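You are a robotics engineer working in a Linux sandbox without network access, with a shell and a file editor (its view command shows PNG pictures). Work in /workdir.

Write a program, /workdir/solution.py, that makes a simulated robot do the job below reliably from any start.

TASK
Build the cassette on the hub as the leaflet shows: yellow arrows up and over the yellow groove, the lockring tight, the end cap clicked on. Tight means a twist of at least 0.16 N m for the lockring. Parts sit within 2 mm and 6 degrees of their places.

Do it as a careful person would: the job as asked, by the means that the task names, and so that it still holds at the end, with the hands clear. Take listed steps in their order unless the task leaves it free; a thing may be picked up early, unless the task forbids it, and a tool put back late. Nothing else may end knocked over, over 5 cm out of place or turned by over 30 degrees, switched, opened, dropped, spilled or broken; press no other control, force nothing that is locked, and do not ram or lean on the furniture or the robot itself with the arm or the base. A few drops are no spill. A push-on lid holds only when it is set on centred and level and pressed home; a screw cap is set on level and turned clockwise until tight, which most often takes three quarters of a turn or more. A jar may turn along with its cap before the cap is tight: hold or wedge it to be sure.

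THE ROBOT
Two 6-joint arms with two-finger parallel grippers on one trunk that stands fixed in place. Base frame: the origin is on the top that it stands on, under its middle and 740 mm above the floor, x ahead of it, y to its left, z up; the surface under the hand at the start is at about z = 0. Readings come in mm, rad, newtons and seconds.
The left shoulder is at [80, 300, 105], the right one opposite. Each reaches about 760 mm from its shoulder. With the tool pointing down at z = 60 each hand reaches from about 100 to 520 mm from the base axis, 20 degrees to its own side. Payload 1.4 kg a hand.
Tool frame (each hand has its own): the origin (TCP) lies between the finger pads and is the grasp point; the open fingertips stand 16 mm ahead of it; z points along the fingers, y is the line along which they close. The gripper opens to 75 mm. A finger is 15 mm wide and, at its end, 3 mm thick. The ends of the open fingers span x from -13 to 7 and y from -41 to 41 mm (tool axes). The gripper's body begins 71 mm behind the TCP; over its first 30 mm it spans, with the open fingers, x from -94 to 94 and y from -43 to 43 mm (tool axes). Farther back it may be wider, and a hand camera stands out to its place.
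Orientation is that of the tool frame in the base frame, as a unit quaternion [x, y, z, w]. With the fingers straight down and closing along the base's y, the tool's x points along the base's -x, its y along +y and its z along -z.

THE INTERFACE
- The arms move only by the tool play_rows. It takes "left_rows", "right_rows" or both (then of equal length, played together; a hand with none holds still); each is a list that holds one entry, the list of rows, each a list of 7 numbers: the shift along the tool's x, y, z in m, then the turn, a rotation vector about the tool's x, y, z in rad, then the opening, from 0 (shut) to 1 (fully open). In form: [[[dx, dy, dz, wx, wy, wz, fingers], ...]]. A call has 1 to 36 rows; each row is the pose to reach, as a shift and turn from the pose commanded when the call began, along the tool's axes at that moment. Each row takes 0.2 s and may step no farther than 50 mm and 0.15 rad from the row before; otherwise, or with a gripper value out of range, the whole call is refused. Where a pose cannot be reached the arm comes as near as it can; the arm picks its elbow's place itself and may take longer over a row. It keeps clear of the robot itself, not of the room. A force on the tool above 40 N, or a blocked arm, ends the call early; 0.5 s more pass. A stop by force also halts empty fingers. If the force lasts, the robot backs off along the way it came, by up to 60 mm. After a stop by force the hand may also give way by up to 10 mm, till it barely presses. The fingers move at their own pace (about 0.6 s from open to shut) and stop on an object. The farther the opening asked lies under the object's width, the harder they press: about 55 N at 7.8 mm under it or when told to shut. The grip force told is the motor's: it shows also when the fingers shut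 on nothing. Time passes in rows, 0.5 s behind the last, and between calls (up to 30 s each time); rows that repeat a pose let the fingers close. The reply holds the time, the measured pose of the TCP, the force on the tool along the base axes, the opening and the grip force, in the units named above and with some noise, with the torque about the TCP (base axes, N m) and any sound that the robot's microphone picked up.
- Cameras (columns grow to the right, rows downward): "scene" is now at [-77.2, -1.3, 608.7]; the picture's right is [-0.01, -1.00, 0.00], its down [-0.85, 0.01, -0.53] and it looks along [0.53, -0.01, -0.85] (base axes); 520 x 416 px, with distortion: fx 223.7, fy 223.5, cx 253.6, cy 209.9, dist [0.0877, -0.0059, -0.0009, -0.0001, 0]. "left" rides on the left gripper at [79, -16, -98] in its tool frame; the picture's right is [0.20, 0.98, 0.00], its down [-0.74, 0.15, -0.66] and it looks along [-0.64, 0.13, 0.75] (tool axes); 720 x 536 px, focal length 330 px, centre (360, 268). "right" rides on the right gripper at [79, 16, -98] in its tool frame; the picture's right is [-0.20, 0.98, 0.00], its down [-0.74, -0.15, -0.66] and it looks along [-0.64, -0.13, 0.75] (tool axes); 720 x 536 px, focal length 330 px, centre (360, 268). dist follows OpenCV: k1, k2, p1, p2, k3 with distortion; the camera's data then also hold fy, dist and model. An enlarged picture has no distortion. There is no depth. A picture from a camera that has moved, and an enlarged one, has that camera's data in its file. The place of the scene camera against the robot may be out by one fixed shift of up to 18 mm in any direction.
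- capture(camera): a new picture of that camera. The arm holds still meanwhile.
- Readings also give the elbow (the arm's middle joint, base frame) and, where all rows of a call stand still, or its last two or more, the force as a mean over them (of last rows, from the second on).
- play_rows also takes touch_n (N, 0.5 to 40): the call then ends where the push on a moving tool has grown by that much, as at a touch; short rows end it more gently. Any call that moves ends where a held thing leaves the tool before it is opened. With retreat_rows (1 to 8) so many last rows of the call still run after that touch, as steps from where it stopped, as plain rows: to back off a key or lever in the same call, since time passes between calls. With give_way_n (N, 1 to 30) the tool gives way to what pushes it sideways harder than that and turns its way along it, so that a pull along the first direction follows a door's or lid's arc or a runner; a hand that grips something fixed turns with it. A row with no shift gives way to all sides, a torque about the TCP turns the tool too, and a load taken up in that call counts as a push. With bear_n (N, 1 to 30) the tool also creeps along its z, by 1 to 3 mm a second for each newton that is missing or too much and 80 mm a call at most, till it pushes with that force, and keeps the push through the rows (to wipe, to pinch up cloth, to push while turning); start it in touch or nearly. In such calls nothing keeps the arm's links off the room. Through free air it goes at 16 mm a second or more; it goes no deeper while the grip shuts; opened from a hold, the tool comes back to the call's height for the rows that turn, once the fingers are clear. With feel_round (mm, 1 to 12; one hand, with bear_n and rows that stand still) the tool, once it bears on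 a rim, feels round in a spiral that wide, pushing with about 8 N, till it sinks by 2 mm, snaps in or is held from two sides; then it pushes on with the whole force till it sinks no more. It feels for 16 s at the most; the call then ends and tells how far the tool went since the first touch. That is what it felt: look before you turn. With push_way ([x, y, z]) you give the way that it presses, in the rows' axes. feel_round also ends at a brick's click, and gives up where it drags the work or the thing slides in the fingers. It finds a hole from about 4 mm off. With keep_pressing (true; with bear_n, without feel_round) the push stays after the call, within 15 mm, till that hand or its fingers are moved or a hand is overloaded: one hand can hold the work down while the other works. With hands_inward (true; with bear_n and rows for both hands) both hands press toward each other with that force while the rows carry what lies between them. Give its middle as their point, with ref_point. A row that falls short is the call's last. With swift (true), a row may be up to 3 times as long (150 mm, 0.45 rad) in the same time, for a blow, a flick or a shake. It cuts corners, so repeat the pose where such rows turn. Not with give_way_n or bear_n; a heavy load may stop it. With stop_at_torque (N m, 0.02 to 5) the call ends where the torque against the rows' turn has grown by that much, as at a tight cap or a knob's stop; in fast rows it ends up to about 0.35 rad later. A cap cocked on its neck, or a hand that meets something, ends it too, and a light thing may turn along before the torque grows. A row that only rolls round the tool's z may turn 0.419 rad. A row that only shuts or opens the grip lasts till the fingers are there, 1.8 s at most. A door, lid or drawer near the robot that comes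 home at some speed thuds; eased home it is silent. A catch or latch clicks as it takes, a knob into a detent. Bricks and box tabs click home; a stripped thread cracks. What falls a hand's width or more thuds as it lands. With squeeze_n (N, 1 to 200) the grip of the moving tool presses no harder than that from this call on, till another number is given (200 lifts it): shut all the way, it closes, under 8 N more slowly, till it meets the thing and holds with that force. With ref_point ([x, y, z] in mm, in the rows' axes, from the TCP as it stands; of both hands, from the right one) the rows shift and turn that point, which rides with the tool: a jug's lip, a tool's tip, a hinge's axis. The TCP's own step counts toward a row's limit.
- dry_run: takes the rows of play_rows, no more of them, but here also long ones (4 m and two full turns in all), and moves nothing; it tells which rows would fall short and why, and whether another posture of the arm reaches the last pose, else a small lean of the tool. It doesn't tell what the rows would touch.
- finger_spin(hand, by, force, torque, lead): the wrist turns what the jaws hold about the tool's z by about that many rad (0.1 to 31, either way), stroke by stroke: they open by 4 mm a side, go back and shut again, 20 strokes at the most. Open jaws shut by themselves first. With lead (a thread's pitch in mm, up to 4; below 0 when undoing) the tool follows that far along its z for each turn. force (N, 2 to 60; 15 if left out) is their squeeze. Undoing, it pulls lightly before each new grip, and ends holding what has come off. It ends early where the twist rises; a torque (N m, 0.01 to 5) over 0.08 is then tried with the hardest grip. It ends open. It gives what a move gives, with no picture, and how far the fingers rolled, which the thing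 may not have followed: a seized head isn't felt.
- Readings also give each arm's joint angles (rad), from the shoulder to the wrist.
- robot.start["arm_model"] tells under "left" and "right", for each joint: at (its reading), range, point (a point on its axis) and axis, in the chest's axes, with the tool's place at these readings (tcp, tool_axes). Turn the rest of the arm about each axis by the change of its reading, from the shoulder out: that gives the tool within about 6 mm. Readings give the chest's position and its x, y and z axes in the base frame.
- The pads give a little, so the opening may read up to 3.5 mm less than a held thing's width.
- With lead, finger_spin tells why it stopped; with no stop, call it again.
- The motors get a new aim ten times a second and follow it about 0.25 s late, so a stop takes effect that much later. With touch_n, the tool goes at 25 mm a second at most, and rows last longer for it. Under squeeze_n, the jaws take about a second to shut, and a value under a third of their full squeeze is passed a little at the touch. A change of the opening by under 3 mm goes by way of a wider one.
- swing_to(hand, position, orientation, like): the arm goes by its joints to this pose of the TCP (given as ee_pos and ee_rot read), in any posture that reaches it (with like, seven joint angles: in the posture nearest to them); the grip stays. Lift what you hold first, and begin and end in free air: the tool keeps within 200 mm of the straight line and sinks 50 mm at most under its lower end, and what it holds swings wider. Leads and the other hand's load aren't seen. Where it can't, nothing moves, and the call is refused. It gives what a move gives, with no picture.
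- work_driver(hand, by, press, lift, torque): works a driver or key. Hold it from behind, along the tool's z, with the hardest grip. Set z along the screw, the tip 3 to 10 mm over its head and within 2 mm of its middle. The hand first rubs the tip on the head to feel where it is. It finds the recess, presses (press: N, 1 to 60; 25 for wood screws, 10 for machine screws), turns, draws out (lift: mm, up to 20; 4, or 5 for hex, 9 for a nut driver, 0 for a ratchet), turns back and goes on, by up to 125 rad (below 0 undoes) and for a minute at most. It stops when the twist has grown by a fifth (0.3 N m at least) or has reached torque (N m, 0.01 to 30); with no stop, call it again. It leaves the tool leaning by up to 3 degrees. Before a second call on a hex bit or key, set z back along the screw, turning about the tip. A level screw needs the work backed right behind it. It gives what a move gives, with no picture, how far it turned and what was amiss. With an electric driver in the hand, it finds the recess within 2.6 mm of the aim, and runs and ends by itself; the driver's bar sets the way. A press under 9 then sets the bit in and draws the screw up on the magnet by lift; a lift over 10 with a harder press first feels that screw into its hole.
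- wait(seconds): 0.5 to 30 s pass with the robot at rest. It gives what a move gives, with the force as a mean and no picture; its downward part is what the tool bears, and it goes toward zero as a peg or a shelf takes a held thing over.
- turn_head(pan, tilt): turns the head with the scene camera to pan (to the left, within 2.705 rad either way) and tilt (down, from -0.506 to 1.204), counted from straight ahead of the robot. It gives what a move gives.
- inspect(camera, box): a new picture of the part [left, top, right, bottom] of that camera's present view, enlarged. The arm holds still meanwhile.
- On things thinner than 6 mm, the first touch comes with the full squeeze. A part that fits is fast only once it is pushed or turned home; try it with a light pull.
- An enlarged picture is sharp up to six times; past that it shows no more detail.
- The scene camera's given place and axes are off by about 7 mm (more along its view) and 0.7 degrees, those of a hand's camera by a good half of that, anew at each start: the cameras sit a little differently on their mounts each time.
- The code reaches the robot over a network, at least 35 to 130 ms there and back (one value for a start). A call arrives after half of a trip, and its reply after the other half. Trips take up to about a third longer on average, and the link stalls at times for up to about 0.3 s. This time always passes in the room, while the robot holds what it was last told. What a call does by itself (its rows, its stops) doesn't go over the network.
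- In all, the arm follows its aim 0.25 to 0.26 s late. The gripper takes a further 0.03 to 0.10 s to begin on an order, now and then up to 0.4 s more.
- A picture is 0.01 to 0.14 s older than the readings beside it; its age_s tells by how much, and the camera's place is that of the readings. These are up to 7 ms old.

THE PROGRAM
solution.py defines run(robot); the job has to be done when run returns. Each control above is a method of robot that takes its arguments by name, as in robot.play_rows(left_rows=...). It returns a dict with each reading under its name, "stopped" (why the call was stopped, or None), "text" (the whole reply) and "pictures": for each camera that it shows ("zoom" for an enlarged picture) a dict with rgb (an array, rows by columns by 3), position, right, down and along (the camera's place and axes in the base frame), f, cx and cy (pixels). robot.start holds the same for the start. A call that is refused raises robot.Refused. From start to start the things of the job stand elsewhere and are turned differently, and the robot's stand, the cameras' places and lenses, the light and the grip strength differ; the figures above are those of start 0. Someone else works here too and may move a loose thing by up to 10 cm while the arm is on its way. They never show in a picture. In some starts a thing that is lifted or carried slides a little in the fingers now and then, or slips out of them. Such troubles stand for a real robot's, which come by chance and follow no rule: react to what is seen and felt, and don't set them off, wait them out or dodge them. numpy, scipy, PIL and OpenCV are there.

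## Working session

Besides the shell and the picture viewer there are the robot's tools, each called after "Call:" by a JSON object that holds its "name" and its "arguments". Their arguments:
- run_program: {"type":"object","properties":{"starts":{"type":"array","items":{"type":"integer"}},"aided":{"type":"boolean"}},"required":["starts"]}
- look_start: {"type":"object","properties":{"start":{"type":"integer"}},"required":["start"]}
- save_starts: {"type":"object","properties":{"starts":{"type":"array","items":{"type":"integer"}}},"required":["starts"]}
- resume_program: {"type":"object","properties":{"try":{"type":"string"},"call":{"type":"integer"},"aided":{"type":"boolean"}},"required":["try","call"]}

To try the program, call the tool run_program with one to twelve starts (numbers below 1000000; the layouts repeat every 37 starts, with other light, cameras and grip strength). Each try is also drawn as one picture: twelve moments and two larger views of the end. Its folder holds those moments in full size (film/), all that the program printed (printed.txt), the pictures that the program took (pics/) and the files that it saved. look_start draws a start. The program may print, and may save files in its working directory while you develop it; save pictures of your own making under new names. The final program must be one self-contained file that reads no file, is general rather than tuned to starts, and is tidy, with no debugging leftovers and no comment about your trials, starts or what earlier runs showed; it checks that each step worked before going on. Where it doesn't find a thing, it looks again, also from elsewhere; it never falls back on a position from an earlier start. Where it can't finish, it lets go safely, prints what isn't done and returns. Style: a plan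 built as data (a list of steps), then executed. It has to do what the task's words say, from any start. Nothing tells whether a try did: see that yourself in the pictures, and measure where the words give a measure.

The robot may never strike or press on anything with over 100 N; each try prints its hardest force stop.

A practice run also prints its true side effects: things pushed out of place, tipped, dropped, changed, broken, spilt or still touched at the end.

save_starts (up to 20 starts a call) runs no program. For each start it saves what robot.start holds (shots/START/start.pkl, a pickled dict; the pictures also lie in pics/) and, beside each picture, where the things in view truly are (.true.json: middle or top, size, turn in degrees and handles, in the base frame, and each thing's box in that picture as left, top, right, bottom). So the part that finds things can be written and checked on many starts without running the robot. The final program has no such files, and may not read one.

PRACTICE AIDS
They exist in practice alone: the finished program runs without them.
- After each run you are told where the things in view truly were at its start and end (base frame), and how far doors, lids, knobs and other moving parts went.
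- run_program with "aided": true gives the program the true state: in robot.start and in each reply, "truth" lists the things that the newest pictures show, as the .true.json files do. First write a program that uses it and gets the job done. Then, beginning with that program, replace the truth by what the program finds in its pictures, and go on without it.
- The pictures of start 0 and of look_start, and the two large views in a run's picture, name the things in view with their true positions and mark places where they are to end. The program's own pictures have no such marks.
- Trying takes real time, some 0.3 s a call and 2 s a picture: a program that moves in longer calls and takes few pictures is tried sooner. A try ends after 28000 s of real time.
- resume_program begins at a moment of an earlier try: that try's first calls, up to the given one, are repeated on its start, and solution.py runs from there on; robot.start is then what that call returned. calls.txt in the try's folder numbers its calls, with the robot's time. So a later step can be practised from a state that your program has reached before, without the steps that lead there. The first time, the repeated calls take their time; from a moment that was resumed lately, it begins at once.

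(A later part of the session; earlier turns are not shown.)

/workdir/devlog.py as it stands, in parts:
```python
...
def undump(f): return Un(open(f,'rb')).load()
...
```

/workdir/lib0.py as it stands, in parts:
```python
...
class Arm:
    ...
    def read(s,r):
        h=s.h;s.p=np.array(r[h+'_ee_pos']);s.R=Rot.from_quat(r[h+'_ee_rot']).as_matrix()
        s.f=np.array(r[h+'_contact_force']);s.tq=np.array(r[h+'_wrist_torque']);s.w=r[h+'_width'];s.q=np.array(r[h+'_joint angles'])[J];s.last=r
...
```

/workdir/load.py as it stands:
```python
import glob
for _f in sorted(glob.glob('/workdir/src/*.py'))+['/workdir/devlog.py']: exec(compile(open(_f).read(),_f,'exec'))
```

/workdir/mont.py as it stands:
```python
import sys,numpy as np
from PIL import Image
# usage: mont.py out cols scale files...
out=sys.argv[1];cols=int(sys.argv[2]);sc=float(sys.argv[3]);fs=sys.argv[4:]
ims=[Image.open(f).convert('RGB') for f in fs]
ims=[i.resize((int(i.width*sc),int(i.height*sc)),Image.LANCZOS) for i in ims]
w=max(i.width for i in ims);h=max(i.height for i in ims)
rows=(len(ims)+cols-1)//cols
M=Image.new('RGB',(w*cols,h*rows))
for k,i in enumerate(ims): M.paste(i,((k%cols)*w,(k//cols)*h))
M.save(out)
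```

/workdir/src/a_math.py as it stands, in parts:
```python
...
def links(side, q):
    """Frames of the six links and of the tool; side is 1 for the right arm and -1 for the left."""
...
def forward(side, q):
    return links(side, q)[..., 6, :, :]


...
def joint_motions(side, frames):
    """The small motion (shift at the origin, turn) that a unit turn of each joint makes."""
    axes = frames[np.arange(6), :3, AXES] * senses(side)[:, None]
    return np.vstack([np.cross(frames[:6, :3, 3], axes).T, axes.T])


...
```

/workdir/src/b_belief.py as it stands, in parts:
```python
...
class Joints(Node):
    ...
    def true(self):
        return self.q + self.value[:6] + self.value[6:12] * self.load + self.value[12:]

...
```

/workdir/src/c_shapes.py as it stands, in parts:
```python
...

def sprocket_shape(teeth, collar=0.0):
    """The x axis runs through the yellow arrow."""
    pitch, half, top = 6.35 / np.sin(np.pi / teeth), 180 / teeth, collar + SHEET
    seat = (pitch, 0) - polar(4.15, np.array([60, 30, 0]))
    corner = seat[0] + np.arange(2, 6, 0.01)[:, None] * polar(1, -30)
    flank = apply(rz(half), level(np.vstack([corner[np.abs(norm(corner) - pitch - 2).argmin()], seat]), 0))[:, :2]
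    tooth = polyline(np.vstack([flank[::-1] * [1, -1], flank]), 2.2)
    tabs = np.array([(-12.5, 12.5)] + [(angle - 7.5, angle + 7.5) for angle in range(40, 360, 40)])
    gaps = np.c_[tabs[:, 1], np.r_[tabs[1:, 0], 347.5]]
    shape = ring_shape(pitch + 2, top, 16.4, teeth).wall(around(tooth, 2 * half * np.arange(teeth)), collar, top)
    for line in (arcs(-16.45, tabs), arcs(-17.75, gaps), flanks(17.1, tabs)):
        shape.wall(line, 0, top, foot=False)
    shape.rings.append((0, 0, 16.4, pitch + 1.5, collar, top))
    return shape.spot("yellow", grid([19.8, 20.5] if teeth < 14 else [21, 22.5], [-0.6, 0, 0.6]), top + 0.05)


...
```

```bash
cd /workdir/runs/018_start0; grep -E 'WATCH|=====|SEAT|REJ|TROUBLE|text|STOP' dev.txt | sed 's/ sprocket//; s/sd .*dG/dG/; s/  */ /g' | cut -c1-170 | head -120
```

```text
55 ===== 25 None
75 WATCH 25-tooth [-2.35 -0.68 22.14 -2.79 -0.23 0.44] -> [-2.67 -1.77 22.19 -3.13 0.03 0.17] dG [-0.29 -1.03 0.05 -0.37 0.25 -0.17]
79 WATCH 25-tooth [-0.38 -1.12 3.33 0.29 -0.19 0.08] -> [-1.8 -2.04 3.14 0.04 -0.2 0.15] dG [-0.1 0.02 -0.02 -0.03 -0.01 -0.1 ]
83 WATCH 25-tooth [ 0.14 -0.36 0.42 -0.07 -0.15 -0.07] -> [-0.78 -1.3 0.11 -0.31 -0.13 0.07] dG [-0.02 0.01 -0. -0.04 0.02 -0.03]
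87 WATCH 25-tooth [ 0.06 -0.55 4.61 0.17 0.22 -0.11] -> [ 0.28 -0.33 4.32 0.06 0.19 -0.11] dG [ 0.12 0.07 -0. 0.01 -0.02 0.07]
90 WATCH 25-tooth [ 0.23 0.72 -1.56 0.4 0.05 0.04] -> [ 0.12 0.42 -1.53 0.39 0.09 -0.02] dG [-0.04 -0.04 0.01 0.01 0.02 -0.06]
95 WATCH 25-tooth [ -0. 0. -36.2 0. -0. 0. ] -> [ -0.12 -0.15 -36.36 -0.14 0.12 0.15] dG [-0.12 -0.15 -0.16 -0.14 0.12 0.15]
95 SEAT -36.2
95 ===== s1 None
110 WATCH spacer 1 [ 1.09 -0.2 28.96 0.43 0.24 0. ] -> [-0.32 -0.66 27.57 0.27 0.48 0. ] dG [-0.49 -0.19 -0.76 -0.2 0.27 0. ]
115 WATCH spacer 1 [ 0.89 1.16 4.18 -0.19 -0.29 0. ] -> [ 0.85 1.26 3.42 -0.03 -0.3 0. ] dG [ 0.09 0.03 0.04 0.02 0.02 -0. ]
119 WATCH spacer 1 [ 0.2 0.44 3.75 -0.08 -0.05 0. ] -> [ 0.23 0.77 3.81 -0.08 -0.07 0. ] dG [ 0.11 0.04 0.06 -0.03 -0.02 0. ]
123 WATCH spacer 1 [-0.53 -0.28 4.45 -0.45 0.21 -0. ] -> [-0.92 -0.28 4.29 -0.43 0.25 -0. ] dG [ 0.02 -0. -0.01 0.01 0. -0. ]
128 WATCH spacer 1 [ 0.25 -0.56 -1.68 0.09 0.03 -0. ] -> [-0.68 0.46 -1.55 0.12 0.09 -0. ] dG [-0.02 0.02 -0.02 -0.02 -0.01 -0. ]
133 WATCH spacer 1 [ 0. 0. -34.6 -0. 0. 0. ] -> [ 0.04 0.14 -34.22 -0.18 0.25 0. ] dG [ 0.04 0.14 0.38 -0.18 0.25 0. ]
133 SEAT -34.6
133 ===== 23 None
150 WATCH 23-tooth [-3.46 -3.91 24.18 -0.63 -0.1 0.84] -> [-4.05 -3.27 24.12 -1. -0.25 0.74] dG [-0.44 0.39 -0.03 -0.25 -0.19 -0.05]
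155 WATCH 23-tooth [1.9 1.02 4.47 0.07 0.08 0.06] -> [ 1.44 -0. 4.58 -0.28 0.16 0.25] dG [ 0.07 -0.05 0.01 -0.04 0.08 -0.02]
159 WATCH 23-tooth [ 0.58 -0.64 0.94 -0.44 -0.06 0.03] -> [ 1.48 -0.41 0.49 -0.62 -0.08 -0.09] dG [ 0.16 -0.06 -0.03 0.03 0. -0.05]
163 WATCH 23-tooth [ 1.42 -0.11 2.52 -0.06 -0.12 0.03] -> [ 1.09 0.2 2.81 -0.1 -0.11 -0.06] dG [-0.03 0.01 -0.01 0. -0. -0.03]
168 WATCH 23-tooth [-0.43 1.11 1.49 0.68 0.28 -0.11] -> [-0.56 0.49 1.4 0.7 0.34 0.1 ] dG [ 0.04 -0.09 0.02 0.1 0.06 0.1 ]
171 WATCH 23-tooth [-0.19 -0.34 -6.29 -0.96 -0.1 0.01] -> [ 0.17 -0.2 -6.56 -1.23 -0.08 -0.04] dG [ 0.2 -0.19 -0.04 -0.13 0.02 0.04]
176 WATCH 23-tooth [ 0. -0. -32.25 -0. 0. 0. ] -> [ -0.29 -0.03 -34.62 0.21 -0.03 1.81] dG [-0.29 -0.03 -2.37 0.21 -0.03 1.81]
176 SEAT -32.25
176 ===== s2 None
195 WATCH spacer 2 [ 1.3 1.6 25.8 0.54 -0.2 0. ] -> [-0.1 1.11 23.15 0.36 0.09 0. ] dG [-0.75 -0.27 -2.12 -0.22 0.27 0. ]
199 WATCH spacer 2 [-0.62 -1.79 3.12 0.3 0.14 0. ] -> [-1.67 -0.52 3.15 0.47 0.24 -0. ] dG [ 0.07 0.01 0.03 0.01 -0.03 -0. ]
203 WATCH spacer 2 [-0.05 -0.29 2.94 -0.04 -0.2 0. ] -> [ 0.66 -1.14 2.62 -0.07 -0.34 0. ] dG [ 0.04 0.01 0.02 0.03 -0.06 0. ]
207 WATCH spacer 2 [ 0.86 -0.68 4.57 -0.05 0.25 -0. ] -> [-0.23 0.52 4.32 0.11 0.29 -0. ] dG [ 0.02 0.02 0. -0. -0.05 -0. ]
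210 WATCH spacer 2 [-0.71 0.72 -1.66 -0.36 0.34 -0. ] -> [ 0.18 -0.27 -1.56 -0.45 0.18 0. ] dG [-0.05 0. -0.02 0.02 -0.07 0. ]
215 WATCH spacer 2 [ 0. 0. -30.65 0. -0. 0. ] -> [ -0.04 -0.03 -30.29 -0.17 0.55 -0. ] dG [-0.04 -0.03 0.36 -0.17 0.55 -0. ]
215 SEAT -30.650000000000006
215 ===== 21 None
234 WATCH 21-tooth [-0.31 -1.55 25.05 -1.57 -0.25 0.26] -> [-1.06 -1.63 24.95 -1.71 -0.06 0.04] dG [-0.94 -0.23 -0.06 -0.11 0.16 -0.21]
238 WATCH 21-tooth [ 1.17 -0.88 2.41 -0.41 -0.1 0.24] -> [ 0.14 -1.86 1.69 -0.76 -0.15 0.41] dG [ 0.09 -0.01 0.05 -0.07 0. -0.01]
242 WATCH 21-tooth [ 0.23 -0.16 0.68 -0.13 -0.12 0.04] -> [ 0.09 -0.94 0.55 -0.27 -0.14 0.23] dG [ 0.18 0.05 0.05 -0.07 -0.01 0.03]
246 WATCH 21-tooth [ 0.16 -1.19 2.11 -0.3 -0.18 0.15] -> [ 0.32 -0.77 2.08 -0.33 -0.19 0.12] dG [ 0.09 0.07 0.01 0.01 -0.01 0.05]
251 WATCH 21-tooth [ 0.94 2.34 -0.12 0.74 0.13 -0.17] -> [ 0.06 2.17 -0.47 0.47 0.13 -0.18] dG [-0.11 0.03 0.03 -0.09 0.02 -0.05]
254 WATCH 21-tooth [ 0.61 -0.24 -1.46 0.48 0.03 0.04] -> [ 0.67 -0.27 -1.25 0.41 0.12 0.01] dG [ 0.13 -0. 0.06 -0.02 0.08 -0.02]
257 WATCH 21-tooth [-0.17 1.05 2. -0.45 0.02 -0.13] -> [ 0.49 1.05 1.35 -0.6 -0.04 -0.06] dG [ 0.24 0.12 -0.01 0.03 -0.03 0.08]
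261 WATCH 21-tooth [ 0.14 0.7 3.8 -0. 0.07 -0.07] -> [ 0.52 1.22 3.91 0.04 0.04 -0.2 ] dG [ 0.15 0.09 0.01 0.03 -0.04 -0.03]
265 WATCH 21-tooth [ 0.82 0.4 2.95 -0.03 -0.25 -0. ] -> [ 0.47 0.17 2.53 -0.08 -0.28 0.04] dG [-0.01 -0.01 -0.03 0.03 -0.02 0. ]
268 WATCH 21-tooth [-0.08 -0.8 -0.39 0.61 0.37 0.09] -> [-0.04 -0.99 0.15 0.66 0.38 0.14] dG [ 0.14 0.02 -0. -0.02 -0.03 0.01]
271 WATCH 21-tooth [-0.48 -0.52 -2.19 0.18 -0.15 -0.08] -> [-0.41 0.18 -1.65 0.33 -0.13 -0.25] dG [-0.01 0.06 -0.03 0.04 -0.02 -0.05]
276 WATCH 21-tooth [ 0. -0. -28.3 -0. -0. -0. ] -> [ 0.02 -0.14 -27.99 -0.23 0.11 0.04] dG [ 0.02 -0.14 0.31 -0.23 0.11 0.04]
276 SEAT -28.300000000000004
276 ===== s3 None
291 WATCH spacer 3 [ 3.12 1.33 28.31 0.08 -0.18 0. ] -> [ 2.36 0.84 28.03 0.23 0.21 0. ] dG [-0.63 -0.41 -0.26 0.12 0.37 0. ]
296 WATCH spacer 3 [ 0.74 -0.82 0.64 0.46 -0.29 -0. ] -> [-0.53 0.8 0.02 0.62 -0.25 -0. ] dG [-0.01 0.03 0. -0.1 -0.04 0. ]
300 WATCH spacer 3 [-0.54 1.36 1.68 -0.07 0.04 -0. ] -> [-0. 0.62 1.49 -0.06 0.03 -0. ] dG [ 0.01 0.02 0.02 0.02 0.01 -0. ]
303 WATCH spacer 3 [-0.23 -0.44 0.23 -0.22 0.24 0. ] -> [-0.63 -0.03 0.63 -0.22 0.36 0. ] dG [ 0.06 0.02 0.03 -0.03 0. 0. ]
306 WATCH spacer 3 [-0.04 0.41 -3.26 0.17 0.12 0. ] -> [-0.12 0.19 -3.63 -0.04 -0.02 0. ] dG [-0.21 -0.1 -0.17 -0.17 -0.06 0.01]
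311 WATCH spacer 3 [ -0. 0. -26.7 0. -0. 0. ] -> [ 0.04 -0.16 -26.33 0. 0.27 0. ] dG [ 0.04 -0.16 0.37 0. 0.27 0. ]
311 SEAT -26.700000000000003
311 ===== 19 None
332 WATCH 19-tooth [-1.45 -2.36 25.83 -1.22 -0.2 0.61] -> [-1.9 -3.19 25.73 -1.5 0.01 0.68] dG [-0.65 -0.98 -0.07 -0.21 0.18 0.09]
336 WATCH 19-tooth [-0.35 0.7 3.72 0.07 0.23 -0.19] -> [ 0.34 0.6 3.06 -0.43 0.24 -0.24] dG [ 0.24 0.01 0.15 -0.2 0.04 0. ]
339 WATCH 19-tooth [ 2.04 0.41 -1.96 0.12 0.07 -0.21] -> [ 0.59 -0.33 -1.31 0.08 0.19 -0.14] dG [-0.22 -0.05 0.05 -0.1 0.08 -0.1 ]
342 WATCH 19-tooth [-0.87 -0.98 -5. -0.45 -0.25 0. ] -> [ 0.08 -0.05 -4.39 -0.36 -0.3 -0.23] dG [ 0.47 0.27 0.02 -0. -0.1 -0.08]
347 fit ['rightx3.0', 'leftx3.6'] REJECTED 19-tooth q0.22 d0.0/0.0 freehub q0.49 d0.0/0.0 t0.6
347 WATCH 19-tooth [ 0. 0. -24.35 0. -0. 0. ] -> [ 0. 0. -24.35 0. -0. 0. ] dG [0. 0. 0. 0. 0. 0.]
347 SEAT -24.35
347 ===== s4 None
361 WATCH spacer 4 [ 1.04 0.8 28.68 0.23 -0.1 0. ] -> [-0.52 -0.19 27.59 -0.16 -0.14 0. ] dG [-1.2 -0.79 -0.6 -0.43 -0.04 0. ]
365 WATCH spacer 4 [ 0.78 1.03 2.4 -0.03 -0.13 0. ] -> [ 0.28 1.45 2.09 0.07 -0.07 0. ] dG [-0. 0.05 0.03 -0.02 0.01 -0. ]
369 WATCH spacer 4 [0.05 0.63 3.01 0.03 0.04 0. ] -> [-0.04 1.05 3.01 0.1 -0.03 0. ] dG [ 0.1 0.11 0.1 0.01 -0.04 0. ]
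373 WATCH spacer 4 [-0.56 -0.14 4.42 -0.19 0.15 0. ] -> [-1.07 -0.08 4.56 -0.29 0.22 0. ] dG [ 0.06 -0.01 -0. -0.04 0.03 0. ]
378 WATCH spacer 4 [ 0.04 0.46 -3.32 0.22 0.01 0. ] -> [ 0.29 0.25 -3.19 0.1 -0.07 0. ] dG [-0.12 -0.13 -0.12 -0.05 -0.02 0. ]
383 WATCH spacer 4 [ 0. 0. -22.75 -0. 0. 0. ] -> [ 0.41 -0.19 -22.2 -0.05 -0.03 0. ] dG [ 0.41 -0.19 0.55 -0.05 -0.03 0. ]
383 SEAT -22.750000000000004
383 ===== 17 None
401 WATCH 17-tooth [-0.35 0.25 24.35 -0.72 -0.25 -0.01] -> [ 0.07 0.44 24.54 -0.8 0.06 0.16] dG [-0.11 0.21 0.04 -0.05 0.16 0.2 ]
405 WATCH 17-tooth [ 0.73 0.81 6.12 0.2 0.17 -0.14] -> [ 1.28 0.67 5.99 0.1 0.11 -0.16] dG [ 0.06 -0.1 0.02 -0.07 -0.01 0.04]
409 WATCH 17-tooth [ 0.49 -0.21 2.95 -0.01 -0.08 -0.16] -> [ 0.89 0.08 2.75 -0.15 -0.09 -0.19] dG [ 0.03 -0.03 0.01 -0.06 -0.01 0.06]
412 WATCH 17-tooth [ 0.46 -0.14 3.38 0.05 0.13 -0.16] -> [ 0.53 -0.23 3.34 -0.03 0.18 -0.1 ] dG [ 0.03 -0.06 0.01 -0.04 0.02 0.06]
415 WATCH 17-tooth [-0.05 -0.04 -1.45 0.19 0.4 -0.1 ] -> [ 0.28 -0.23 -1.03 0.29 0.46 -0.09] dG [ 0.15 -0.12 0.02 0.06 -0. 0.04]
418 WATCH 17-tooth [ 0.33 -0.29 -1.21 0.28 -0.06 0.58] -> [ 0.52 -0.23 -1.16 0.29 -0.17 0.46] dG [ 0.13 -0.03 -0.03 0.01 -0.11 -0.09]
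421 WATCH 17-tooth [ 0.34 -0.65 -0.26 -0.01 -0.58 0.13] -> [ 0.21 -0.55 -1.13 -0.14 -0.58 0.2 ] dG [-0.07 0.03 0.05 0.02 0.11 0.05]
425 WATCH 17-tooth [ 0.26 -0.6 4.45 -0.07 0.09 0.24] -> [ 0.15 -0.77 4.05 -0.24 0.17 0.23] dG [ 0.01 -0.05 0.05 -0.06 0.08 -0.03]
428 WATCH 17-tooth [ 0.34 0.36 3.65 -0.2 0.1 -0.2 ] -> [ 0.37 0.21 3.78 -0.23 0.15 -0.18] dG [ 0.12 -0.09 0.02 -0.01 0.01 0.02]
431 WATCH 17-tooth [-1.82 0.29 -0.4 0.39 0.57 -0.06] -> [-1.73 -0.1 -0.6 0.23 0.66 -0.01] dG [ 0.07 -0.09 0.04 -0.15 0.16 0.05]
434 WATCH 17-tooth [ 1.17 0.06 -2.05 0.36 0.02 0.16] -> [ 0.45 -0.49 -1.84 0.43 -0.01 0.18] dG [ 0.04 -0.05 -0.01 0.04 -0.03 -0.14]
439 WATCH 17-tooth [ 0. 0. -20.4 0. -0. -0. ] -> [ -0.02 0.02 -23.24 0.26 1.29 0.33] dG [-0.02 0.02 -2.84 0.26 1.29 0.33]
439 SEAT -20.400000000000002
439 ===== s5 None
454 WATCH spacer 5 [ 1.55 0.6 27.97 0.34 0.28 0. ] -> [ 0.79 0.34 27.11 0.3 0.48 0. ] dG [-0.14 -0.13 -0.24 -0.06 0.23 0. ]
458 WATCH spacer 5 [-0.44 -1.29 4.85 -0.22 0.07 0. ] -> [-1.22 -0.67 4.5 -0.17 0.2 -0. ] dG [-0.1 0.01 -0.01 -0.09 0.04 0. ]
462 WATCH spacer 5 [-0.45 -0.7 4.17 -0.34 0.41 -0. ] -> [-1.04 -0.58 4.38 -0.41 0.51 -0. ] dG [-0.06 -0.01 -0.04 -0.02 0.01 -0. ]
466 WATCH spacer 5 [-0.61 -1.12 4.28 -0.01 0.02 0. ] -> [-1.11 -0.58 4.46 0.05 0.12 0. ] dG [-0.03 0. 0. 0. 0.01 0. ]
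471 WATCH spacer 5 [-2.1 -1.86 3.24 -0.75 0.78 -0. ] -> [-2.27 -1.96 3.34 -0.74 0.81 -0. ] dG [ 0.01 -0.01 -0.01 0.04 -0.01 0. ]
474 WATCH spacer 5 [-2.4 -2.57 2.92 -1.27 1.44 -0. ] -> [-2.79 -2.25 3.33 -1.21 1.52 -0. ] dG [-0. -0. 0.01 0.03 -0.02 -0. ]
477 WATCH spacer 5 [-2.68 -0.57 4.75 -0.27 0.33 -0. ] -> [-1.48 -0.99 4.25 -0.27 0.13 -0. ] dG [ 0.04 0.02 0. -0.02 -0.01 -0.01]
481 WATCH spacer 5 [-1.6 -0.4 3.97 -0.3 0.24 -0. ] -> [-1.34 -0.99 3.9 -0.34 0.22 -0. ] dG [-0.01 -0.03 -0.02 0. -0.01 0. ]
485 WATCH spacer 5 [-1.23 -1.12 4.01 -0.44 0.22 -0. ] -> [-1.23 -0.98 3.94 -0.41 0.2 -0. ] dG [ 0.02 -0. 0.01 -0.01 -0.02 -0. ]
490 WATCH spacer 5 [-0.36 -0.71 3.5 -0.5 0.43 0. ] -> [-0.55 -0.33 3.87 -0.53 0.5 0. ] dG [ 0.03 0.01 0.01 -0.04 0.01 -0. ]
493 WATCH spacer 5 [-1.84 -0.55 3.33 -0.61 1.07 0. ] -> [-2.13 -0.91 3.66 -0.66 1.19 0. ] dG [-0.07 0.03 0.02 0.05 0.04 0.01]
496 WATCH spacer 5 [ 0.45 1.17 5.37 0.3 -0.05 0. ] -> [ 0.62 1.72 4.91 0.44 -0.12 0. ] dG [ 0.02 0.01 0.01 0.01 -0.01 -0. ]
500 WATCH spacer 5 [ 0.62 1.42 4.41 0.42 -0.15 0. ] -> [ 0.71 1.71 4.71 0.43 -0.12 0. ] dG [ 0.03 0.02 0.02 -0.01 0. 0. ]
504 WATCH spacer 5 [0.78 1.64 4.83 0.1 0.07 0. ] -> [0.77 1.61 4.56 0.12 0.03 0. ] dG [-0. -0.02 -0.01 0. -0.01 0. ]
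509 WATCH spacer 5 [-2.42 -2.97 2.78 -0.71 0.8 -0. ] -> [-2.93 -2.23 3.49 -0.69 0.91 -0. ] dG [ 0.06 0.01 0.02 -0.01 -0.01 -0. ]
512 WATCH spacer 5 [-3.82 -3.15 2.98 -1.31 1.39 0. ] -> [-4.42 -3.18 2.88 -1.31 1.43 0. ] dG [-0.08 -0.03 -0.05 0.01 -0.02 0.01]
515 WATCH spacer 5 [-4.57 -3.01 3.51 -0.82 0.79 -0. ] -> [-4.13 -3.01 3.18 -0.76 0.68 -0. ] dG [ 0.05 0.01 0.02 0.02 -0.02 0. ]
519 WATCH spacer 5 [-3.1 -2.3 3.49 -0.5 0.48 -0. ] -> [-3.56 -2.5 3.35 -0.57 0.53 -0. ] dG [-0.06 0. -0. -0.01 0.01 0.02]
523 WATCH spacer 5 [-1.42 -1.35 4.04 -0.19 0.03 -0. ] -> [-1.49 -0.9 3.92 -0.12 0.01 -0. ] dG [ 0. 0.01 0. -0. -0.01 0. ]
528 WATCH spacer 5 [-0.49 -0.99 3.4 -0.7 0.6 0. ] -> [-0.97 -0.62 3.69 -0.71 0.72 -0. ] dG [-0.01 -0.01 0.01 -0.03 0.02 0.02]
531 WATCH spacer 5 [-1.45 -0.69 3.21 -0.63 0.97 0. ] -> [-1.31 -0.84 3.6 -0.66 0.95 0. ] dG [ 0.09 0.02 0.04 0.03 -0.04 -0.01]
534 WATCH spacer 5 [-0.47 0.16 4.95 -0.03 0.36 0. ] -> [-0.14 0.2 4.44 -0.01 0.26 0. ] dG [-0. 0. -0.01 -0.01 0.01 0. ]
537 WATCH spacer 5 [ 0.46 0.29 3.68 -0.49 0.51 0. ] -> [ 0.11 0.33 3.99 -0.48 0.6 0. ] dG [-0.01 -0. -0.01 0.02 -0. -0. ]
540 WATCH spacer 5 [-0.12 -0.23 3.62 -0.68 1.03 0. ] -> [-0.42 -0.05 3.86 -0.68 1.09 0. ] dG [ 0.02 0. 0.02 -0.01 0. 0.01]
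543 WATCH spacer 5 [ 0.35 0.92 4.99 -0.09 0.49 0. ] -> [ 0.57 0.84 4.54 -0.05 0.4 0. ] dG [-0.02 -0. -0.02 0. -0.01 0. ]
547 WATCH spacer 5 [ 0.38 0.83 4.31 0.25 -0.03 0. ] -> [ 0.57 0.81 4.45 0.26 -0.04 0. ] dG [ 0.04 0.01 0.02 0.01 -0.01 -0. ]
551 WATCH spacer 5 [ 0.67 0.71 4.45 0.21 -0.07 -0. ] -> [ 0.64 0.79 4.47 0.22 -0.06 -0. ] dG [ 0.01 -0.01 0.01 -0. 0.01 0. ]
556 WATCH spacer 5 [ 0.89 0.46 3.68 -0.55 0.29 0. ] -> [ 0.76 0.87 4.04 -0.49 0.35 0. ] dG [ 0.01 0. -0. 0.01 -0.01 0.01]
559 WATCH spacer 5 [-0.22 -0.4 3.58 -0.79 1. -0. ] -> [-0.63 0.07 3.74 -0.8 1.02 -0. ] dG [-0. 0. -0.01 -0.04 -0.01 -0. ]
560 TROUBLE the spacer 5 does not go on the splines
```

```bash
cd /workdir; python mont.py pics/m.png 1 1.0 runs/018_start0/fit/{0176,0347,0439}.jpg; sed -n '/^428 WATCH/,/^439 SEAT/p' runs/018_start0/dev.txt | cut -c1-140; grep -E '^(176|215|276|311|383|439) fit' runs/018_start0/dev.txt; python - <<'E'
import pickle,collections
C=pickle.load(open('runs/018_start0/calls.pkl','rb'))
d=collections.defaultdict(list)
for c in C: d[c[1]].append(c[4])
for k,v in d.items(): print(k,len(v),sum(v))
print(sum(len(list(c[2].values())[0][0]) for c in C if c[1]=='play_rows'))
E
```

```text
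428 WATCH 17-tooth sprocket [ 0.34  0.36  3.65 -0.2   0.1  -0.2 ] -> [ 0.37  0.21  3.78 -0.23  0.15 -0.18] sd [0.06 0.07 0.08 0.12 0.14 0.3 
429    play l 5 lag [ 0.03  0.27  0.26 -0.91  0.02  0.25] F [ 0.6 -0.7  2.1] w 0.8 g 55.2 
431 fit ['rightx2.5', 'leftx3.0'] OK 17-tooth  q0.56 d0.4/0.2 freehub q0.44 d0.0/0.0 t0.9
431 WATCH 17-tooth sprocket [-1.82  0.29 -0.4   0.39  0.57 -0.06] -> [-1.73 -0.1  -0.6   0.23  0.66 -0.01] sd [0.07 0.07 0.09 0.13 0.16 0.3 
432    play l 14 lag [-0.24 -0.07 -0.11  0.14 -0.41 -0.07] F [ 0.7  0.3 -1.9] w 0.8 g 54.5 
434 fit ['rightx2.5', 'leftx3.1'] OK 17-tooth  q0.58 d0.9/0.1 freehub q0.45 d0.0/0.0 t0.4
434 WATCH 17-tooth sprocket [ 1.17  0.06 -2.05  0.36  0.02  0.16] -> [ 0.45 -0.49 -1.84  0.43 -0.01  0.18] sd [0.07 0.07 0.09 0.13 0.16 0.3 
435    play l 3 lag [-0.02  0.46 -0.11  0.9  -0.15 -0.18] F [-1.   0.5  2.7] w 0.8 g 55.7 
436    play l 2 lag [-0.09  0.45 -0.21  0.96 -0.22 -0.31] F [-0.4 -0.2  2. ] w 7.5 g 0.1 
437    play l 6 lag [-0.58 -0.4   0.11  0.01 -0.84 -0.32] F [ 0.9 -0.2 -2. ] w 7.5 g 0.0 
439 fit ['rightx2.7', 'leftx3.5'] OK 17-tooth  q0.34 d2.8/1.4 freehub q0.41 d0.0/0.0 t0.6
439 WATCH 17-tooth sprocket [  0.    0.  -20.4   0.   -0.   -0. ] -> [ -0.02   0.02 -23.24   0.26   1.29   0.33] sd [0.08 0.08 0.12 0.16 0.2
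439 SEAT -20.400000000000002
176 fit ['rightx2.4', 'leftx3.5'] OK 23-tooth  q0.49 d2.4/1.9 freehub q0.50 d0.1/0.1 t0.3
215 fit ['rightx4.2', 'leftx4.3'] OK spacer 2 q0.48 d1.0/0.6 freehub q0.50 d0.7/0.2 t0.4
276 fit ['rightx2.6', 'leftx3.6'] OK 21-tooth  q0.60 d0.3/0.3 freehub q0.56 d0.0/0.0 t0.5
311 fit ['rightx4.2', 'leftx4.5'] OK spacer 3 q0.46 d1.2/0.3 freehub q0.47 d0.8/0.2 t0.4
383 fit ['rightx4.2', 'leftx4.8'] OK spacer 4 q0.55 d0.9/0.1 freehub q0.42 d0.4/0.0 t0.2
439 fit ['rightx2.7', 'leftx3.5'] OK 17-tooth  q0.34 d2.8/1.4 freehub q0.41 d0.0/0.0 t0.6
play_rows 269 814.9432075023651
inspect 254 325.46860337257385
1626
```

View /workdir/pics/m.png

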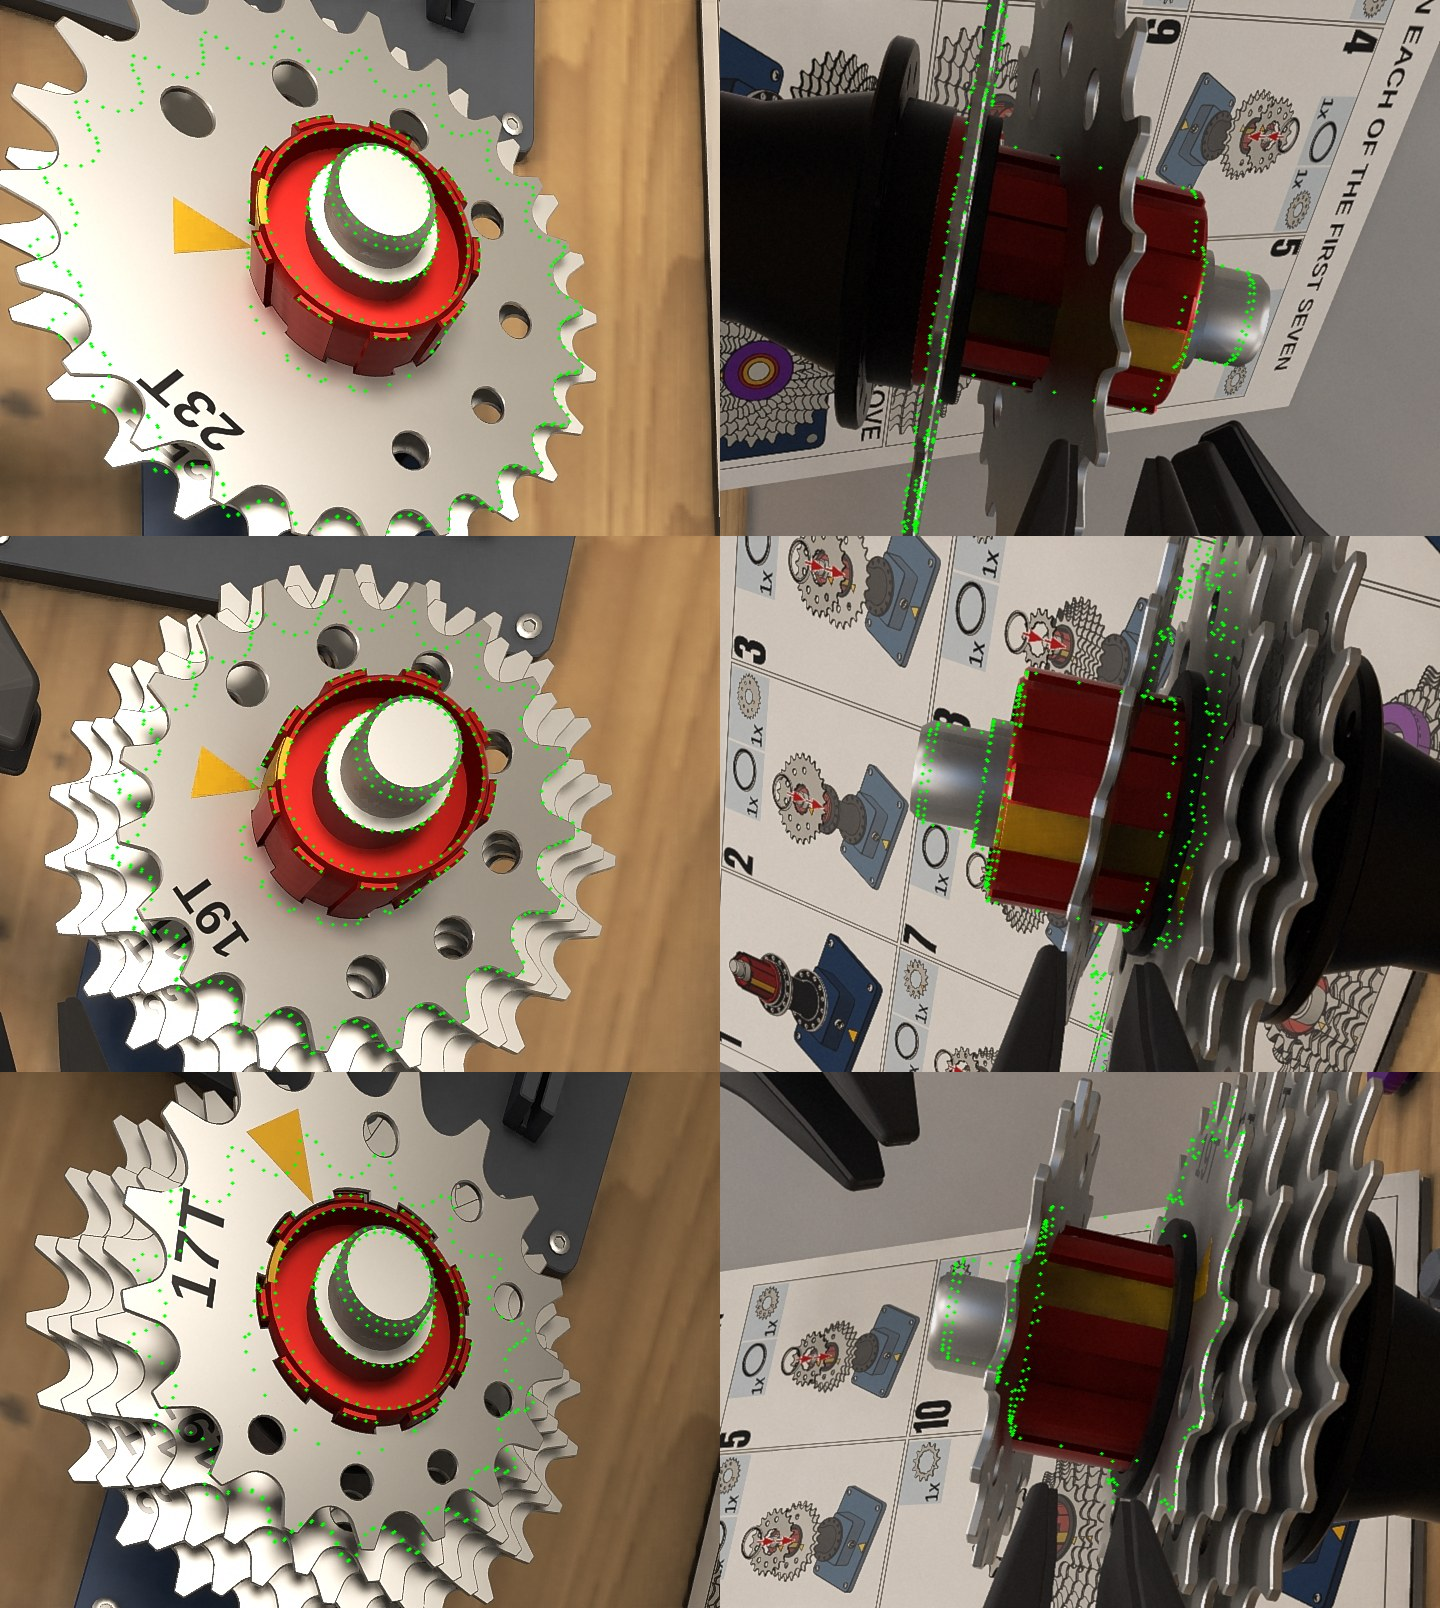

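```bash
cd /workdir; cat > t.py <<'E'
exec(open('load.py').read())
class Job(Stacking): pass
import re,glob
ns=[int(l.split()[0]) for l in open('runs/018_start0/dev.txt') if 'WATCH' in l]
LG=pickle.load(open('runs/018_start0/lag.pkl','rb'))
rows={1:[],-1:[]};prev=None
for n in ns:
    j=undump(f'runs/018_start0/fit/{n:04d}.pkl')[0]
    a=[a for a in j.arms if a.held]
    if not a: prev=None;continue
    a=a[0];e=a.tool.true()-a.tool.q
    if prev and prev[1]==a.held.name: rows[a.side].append((prev[0],prev[2],prev[3],e))
    prev=(n,a.held.name,a.tool.q,e)
for s in (1,-1):
    R=rows[s];print('side',s)
    for k in range(1,min(len(R),26)):
        if R[k][0]-R[k-1][0]<8: print(R[k][0],'dq',np.degrees(R[k][1]-R[k-1][1]),'de',np.degrees(R[k][3]-R[k][2]))
E
python t.py
```

```text
side 1
115 dq [-0.44 -1.12  6.7  -5.27 -0.91 -0.05] de [-0.    0.11  0.01 -0.01  0.04 -0.07]
119 dq [ 0.09  0.04 -0.05 -0.19  0.17  0.01] de [-0.03 -0.02  0.01  0.02  0.01  0.  ]
123 dq [ 0.04 -0.11  0.11 -0.38  0.1   0.33] de [-0.04  0.02 -0.   -0.07  0.01 -0.  ]
199 dq [ 0.3  -0.26  4.97 -4.67  0.1   0.17] de [-0.15 -0.02  0.03 -0.01  0.19 -0.04]
203 dq [-0.19 -0.37  0.48 -0.17 -0.73 -0.03] de [ 0.1   0.03  0.02 -0.05 -0.11  0.02]
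207 dq [ 0.25 -0.39  0.17 -0.07  0.68  0.41] de [-0.15  0.    0.03 -0.02  0.15 -0.01]
296 dq [-0.01  0.06  6.09 -5.51 -0.01  0.32] de [-0.17  0.04  0.06  0.01  0.23 -0.05]
300 dq [-0.23 -0.75  0.72 -0.68 -0.38 -0.2 ] de [ 0.11  0.04 -0.   -0.04 -0.06 -0.03]
303 dq [ 0.1  -0.1   0.49 -0.66  0.02 -0.06] de [-0.04 -0.04 -0.02 -0.01  0.09 -0.02]
365 dq [ 0.13 -1.22  7.32 -5.89  0.17 -0.02] de [-0.04  0.05  0.   -0.02  0.1  -0.04]
369 dq [ 0.1   0.09 -0.29  0.11  0.1   0.07] de [-0.05  0.03 -0.03  0.05  0.01 -0.02]
373 dq [ 0.03 -0.02 -0.21 -0.1  -0.08  0.  ] de [-0.07 -0.01 -0.02 -0.08 -0.02  0.03]
458 dq [-0.23 -0.44  5.68 -5.2  -0.6   0.17] de [-0.06  0.02  0.04 -0.05  0.15 -0.02]
462 dq [ 0.11 -0.38  0.62 -0.48  0.08  0.07] de [-0.05 -0.03 -0.   -0.07  0.03  0.03]
466 dq [ 0.02  0.62 -0.9   0.86 -0.22 -0.34] de [-0.04 -0.04  0.01  0.    0.09  0.01]
471 dq [ 0.01 -0.67  1.39 -1.7   0.05  0.23] de [-0.   -0.01 -0.   -0.03 -0.01  0.01]
474 dq [ 0.11 -0.68  1.17 -1.27  0.2   0.18] de [-0.02 -0.03 -0.02 -0.02  0.05 -0.02]
477 dq [-0.26  1.29 -2.36  2.61 -0.13  0.11] de [ 0.11  0.02  0.04  0.09 -0.13  0.02]
481 dq [-0.05 -0.18  0.32 -0.24  0.04 -0.07] de [ 0.06  0.02 -0.01 -0.04 -0.05 -0.01]
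485 dq [-0.02 -0.08  0.1  -0.11 -0.12 -0.13] de [-0.01  0.   -0.    0.02  0.01 -0.01]
490 dq [ 0.09 -0.46  0.75 -0.57 -0.01 -0.3 ] de [-0.04 -0.05 -0.02  0.04  0.04  0.01]
side -1
79 dq [ 0.36  4.48  1.35 -5.    0.32  3.88] de [-0.16 -0.02  0.03  0.03 -0.04 -0.  ]
83 dq [ 0.31  0.79  0.08 -1.    0.15 -0.4 ] de [-0.13  0.    0.05  0.01  0.02 -0.07]
87 dq [ 0.11 -0.38 -0.03 -0.74 -0.04 -0.68] de [ 0.03  0.01  0.03  0.   -0.06 -0.01]
155 dq [ 0.91  3.76  1.   -6.11  0.41 -0.32] de [-0.09 -0.01  0.03  0.05  0.08 -0.22]
159 dq [-0.18  0.14  0.39  0.39 -0.36  0.71] de [ 0.14  0.03  0.04  0.04  0.02 -0.05]
163 dq [-0.02 -0.38 -0.3   0.86  0.14  0.68] de [ 0.01 -0.02 -0.03 -0.01 -0.13 -0.02]
168 dq [-0.23  0.91 -0.12 -2.37 -0.21 -0.84] de [-0.03  0.01  0.02 -0.02  0.05 -0.04]
238 dq [ 0.5   5.46  1.31 -6.53  0.77  1.33] de [-0.17  0.02  0.02  0.14 -0.01 -0.05]
242 dq [-0.04  0.48 -0.   -0.59 -0.38  0.47] de [-0.04 -0.01  0.05 -0.01  0.11 -0.01]
246 dq [-0.04 -0.55  0.02  0.66 -0.1   0.07] de [ 0.06 -0.   -0.01 -0.02 -0.09  0.08]
251 dq [ 0.15  1.64 -0.17 -2.51 -0.07 -0.05] de [-0.13  0.03 -0.04  0.09 -0.09 -0.08]
254 dq [ 0.03 -0.22  0.43  0.16  0.25  0.34] de [ 0.01 -0.02  0.   -0.03 -0.01 -0.03]
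257 dq [-0.16 -0.97 -0.49  1.78 -0.27 -0.61] de [ 0.07  0.02  0.07  0.03  0.05 -0.03]
261 dq [-0.1  -0.32  0.01 -0.06 -0.09  0.23] de [ 0.05 -0.01 -0.   -0.04 -0.07  0.03]
265 dq [ 0.06 -0.37 -0.03  1.42  0.26  0.85] de [-0.01  0.02 -0.   -0.01 -0.01  0.09]
268 dq [-0.18  2.02  0.58 -4.72 -0.08 -1.48] de [ 0.   -0.05  0.   -0.1   0.02 -0.  ]
336 dq [ 0.18  6.45  1.56 -8.85 -0.57  0.56] de [ 0.05 -0.02  0.11  0.04 -0.02 -0.12]
339 dq [ 0.33  1.13  0.39 -1.2   0.37  0.81] de [-0.19 -0.03 -0.07 -0.   -0.02 -0.01]
405 dq [-0.01  6.69  1.75 -9.34 -0.34  0.8 ] de [ 0.   -0.04  0.06  0.03 -0.06  0.01]
409 dq [-0.26  0.68  0.09 -0.54 -0.26  0.  ] de [ 0.04 -0.01 -0.01  0.08 -0.04 -0.06]
412 dq [-0.07  0.26  0.   -0.57 -0.04  0.05] de [-0.02  0.01 -0.01  0.   -0.   -0.03]
```

```bash
cd /workdir; cat > t.py <<'E'
exec(open('load.py').read())
LG=pickle.load(open('runs/018_start0/lag.pkl','rb'))
X=[];Y=[]
for n,s,a0,q0,aims,q,F,T,o in LG:
    M=joint_motions(s,links(s,q));p=forward(s,q)[:3,3]
    J=np.vstack([(M[:3]+np.cross(M[3:].T,p).T)/1000,M[3:]])
    tau=-J.T@np.r_[F,T];lag=aims[-1]-q;X.append(lag);Y.append(tau)
    if 465<n<535 and len(aims)>3: print(n,len(aims),'lag',np.degrees(lag),'Jz',J[2],'F',F,'tau',tau)
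X=np.array(X);Y=np.array(Y)
print((X*Y).sum(0)/(X*X).sum(0),[np.corrcoef(X[:,k],Y[:,k])[0,1].round(2) for k in range(6)],np.degrees(X.std(0)))
E
python t.py
```

```text
469 5 lag [ 0.13  0.46  1.48  0.78 -0.35  0.25] Jz [ 0.   -0.37 -0.32 -0.07  0.01  0.  ] F [1.3 1.8 6.1] tau [-0.22  2.06  2.3   0.85  0.04 -0.  ]
472 14 lag [ 0.03  1.43  0.86  2.32 -0.64  0.04] Jz [ 0.   -0.37 -0.32 -0.07  0.01  0.  ] F [ 0.1 -1.4  4.2] tau [ 0.43  1.66  1.21  0.13 -0.23  0.05]
475 8 lag [ 0.06  0.18  0.38  1.29 -0.43 -0.07] Jz [ 0.   -0.37 -0.32 -0.07  0.01  0.  ] F [-0.8 -1.7 -1. ] tau [ 0.31 -0.17 -0.57 -0.38 -0.2   0.05]
488 5 lag [ 0.    0.86  1.2   2.02 -0.22 -0.37] Jz [ 0.   -0.37 -0.32 -0.07  0.01  0.  ] F [1.5 2.6 5.1] tau [-0.26  1.68  2.16  0.98  0.1  -0.16]
491 14 lag [ 0.01  1.58  1.17  2.6  -0.43  0.01] Jz [ 0.   -0.37 -0.32 -0.07  0.01  0.  ] F [0.  0.4 3.9] tau [-0.11  1.42  1.29  0.32  0.05 -0.04]
494 8 lag [ 0.04  0.23  0.73  1.65 -0.35  0.02] Jz [ 0.   -0.37 -0.31 -0.07  0.01  0.  ] F [1.2 1.6 1.7] tau [-0.1   0.61  1.02  0.67 -0.01 -0.08]
507 5 lag [-0.02  1.02  1.82  0.44 -0.8   0.07] Jz [ 0.   -0.38 -0.32 -0.07  0.01  0.  ] F [1.1 2.  6.6] tau [-0.27  2.27  2.48  0.9   0.06 -0.07]
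510 14 lag [ 0.04  1.71  1.56  1.97 -0.85  0.2 ] Jz [ 0.   -0.38 -0.32 -0.07  0.01  0.  ] F [-1.6 -2.4  5.2] tau [ 0.27  2.17  1.17 -0.22 -0.14  0.03]
513 8 lag [ 0.17  0.69  0.42  2.23 -0.43  0.54] Jz [ 0.   -0.38 -0.32 -0.07  0.01  0.  ] F [-0.7 -1.5  1.5] tau [ 0.2   0.77  0.28 -0.15 -0.14  0.08]
526 5 lag [ 0.21  0.91  1.69  3.13 -0.56 -0.4 ] Jz [ 0.   -0.37 -0.32 -0.07  0.01  0.  ] F [5.7 3.1 9.8] tau [ 0.68  3.26  4.35  2.1  -0.31 -0.09]
529 14 lag [ 0.23  1.65  1.63  3.72 -0.58  0.2 ] Jz [ 0.   -0.37 -0.32 -0.07  0.01  0.  ] F [1.4 0.1 5.6] tau [ 0.35  2.05  2.03  0.66 -0.17 -0.01]
532 8 lag [ 0.26  0.28  1.14  3.12 -0.56  0.1 ] Jz [ 0.   -0.37 -0.32 -0.07  0.01  0.  ] F [-0.6 -1.1  0.4] tau [ 0.17  0.3  -0.03 -0.17 -0.08  0.  ]
[10.38 57.89 69.42  8.16  6.26  1.33] [np.float64(0.08), np.float64(0.57), np.float64(0.56), np.float64(0.22), np.float64(0.22), np.float64(0.07)] [0.17 0.47 0.51 1.06 0.31 0.27]
```

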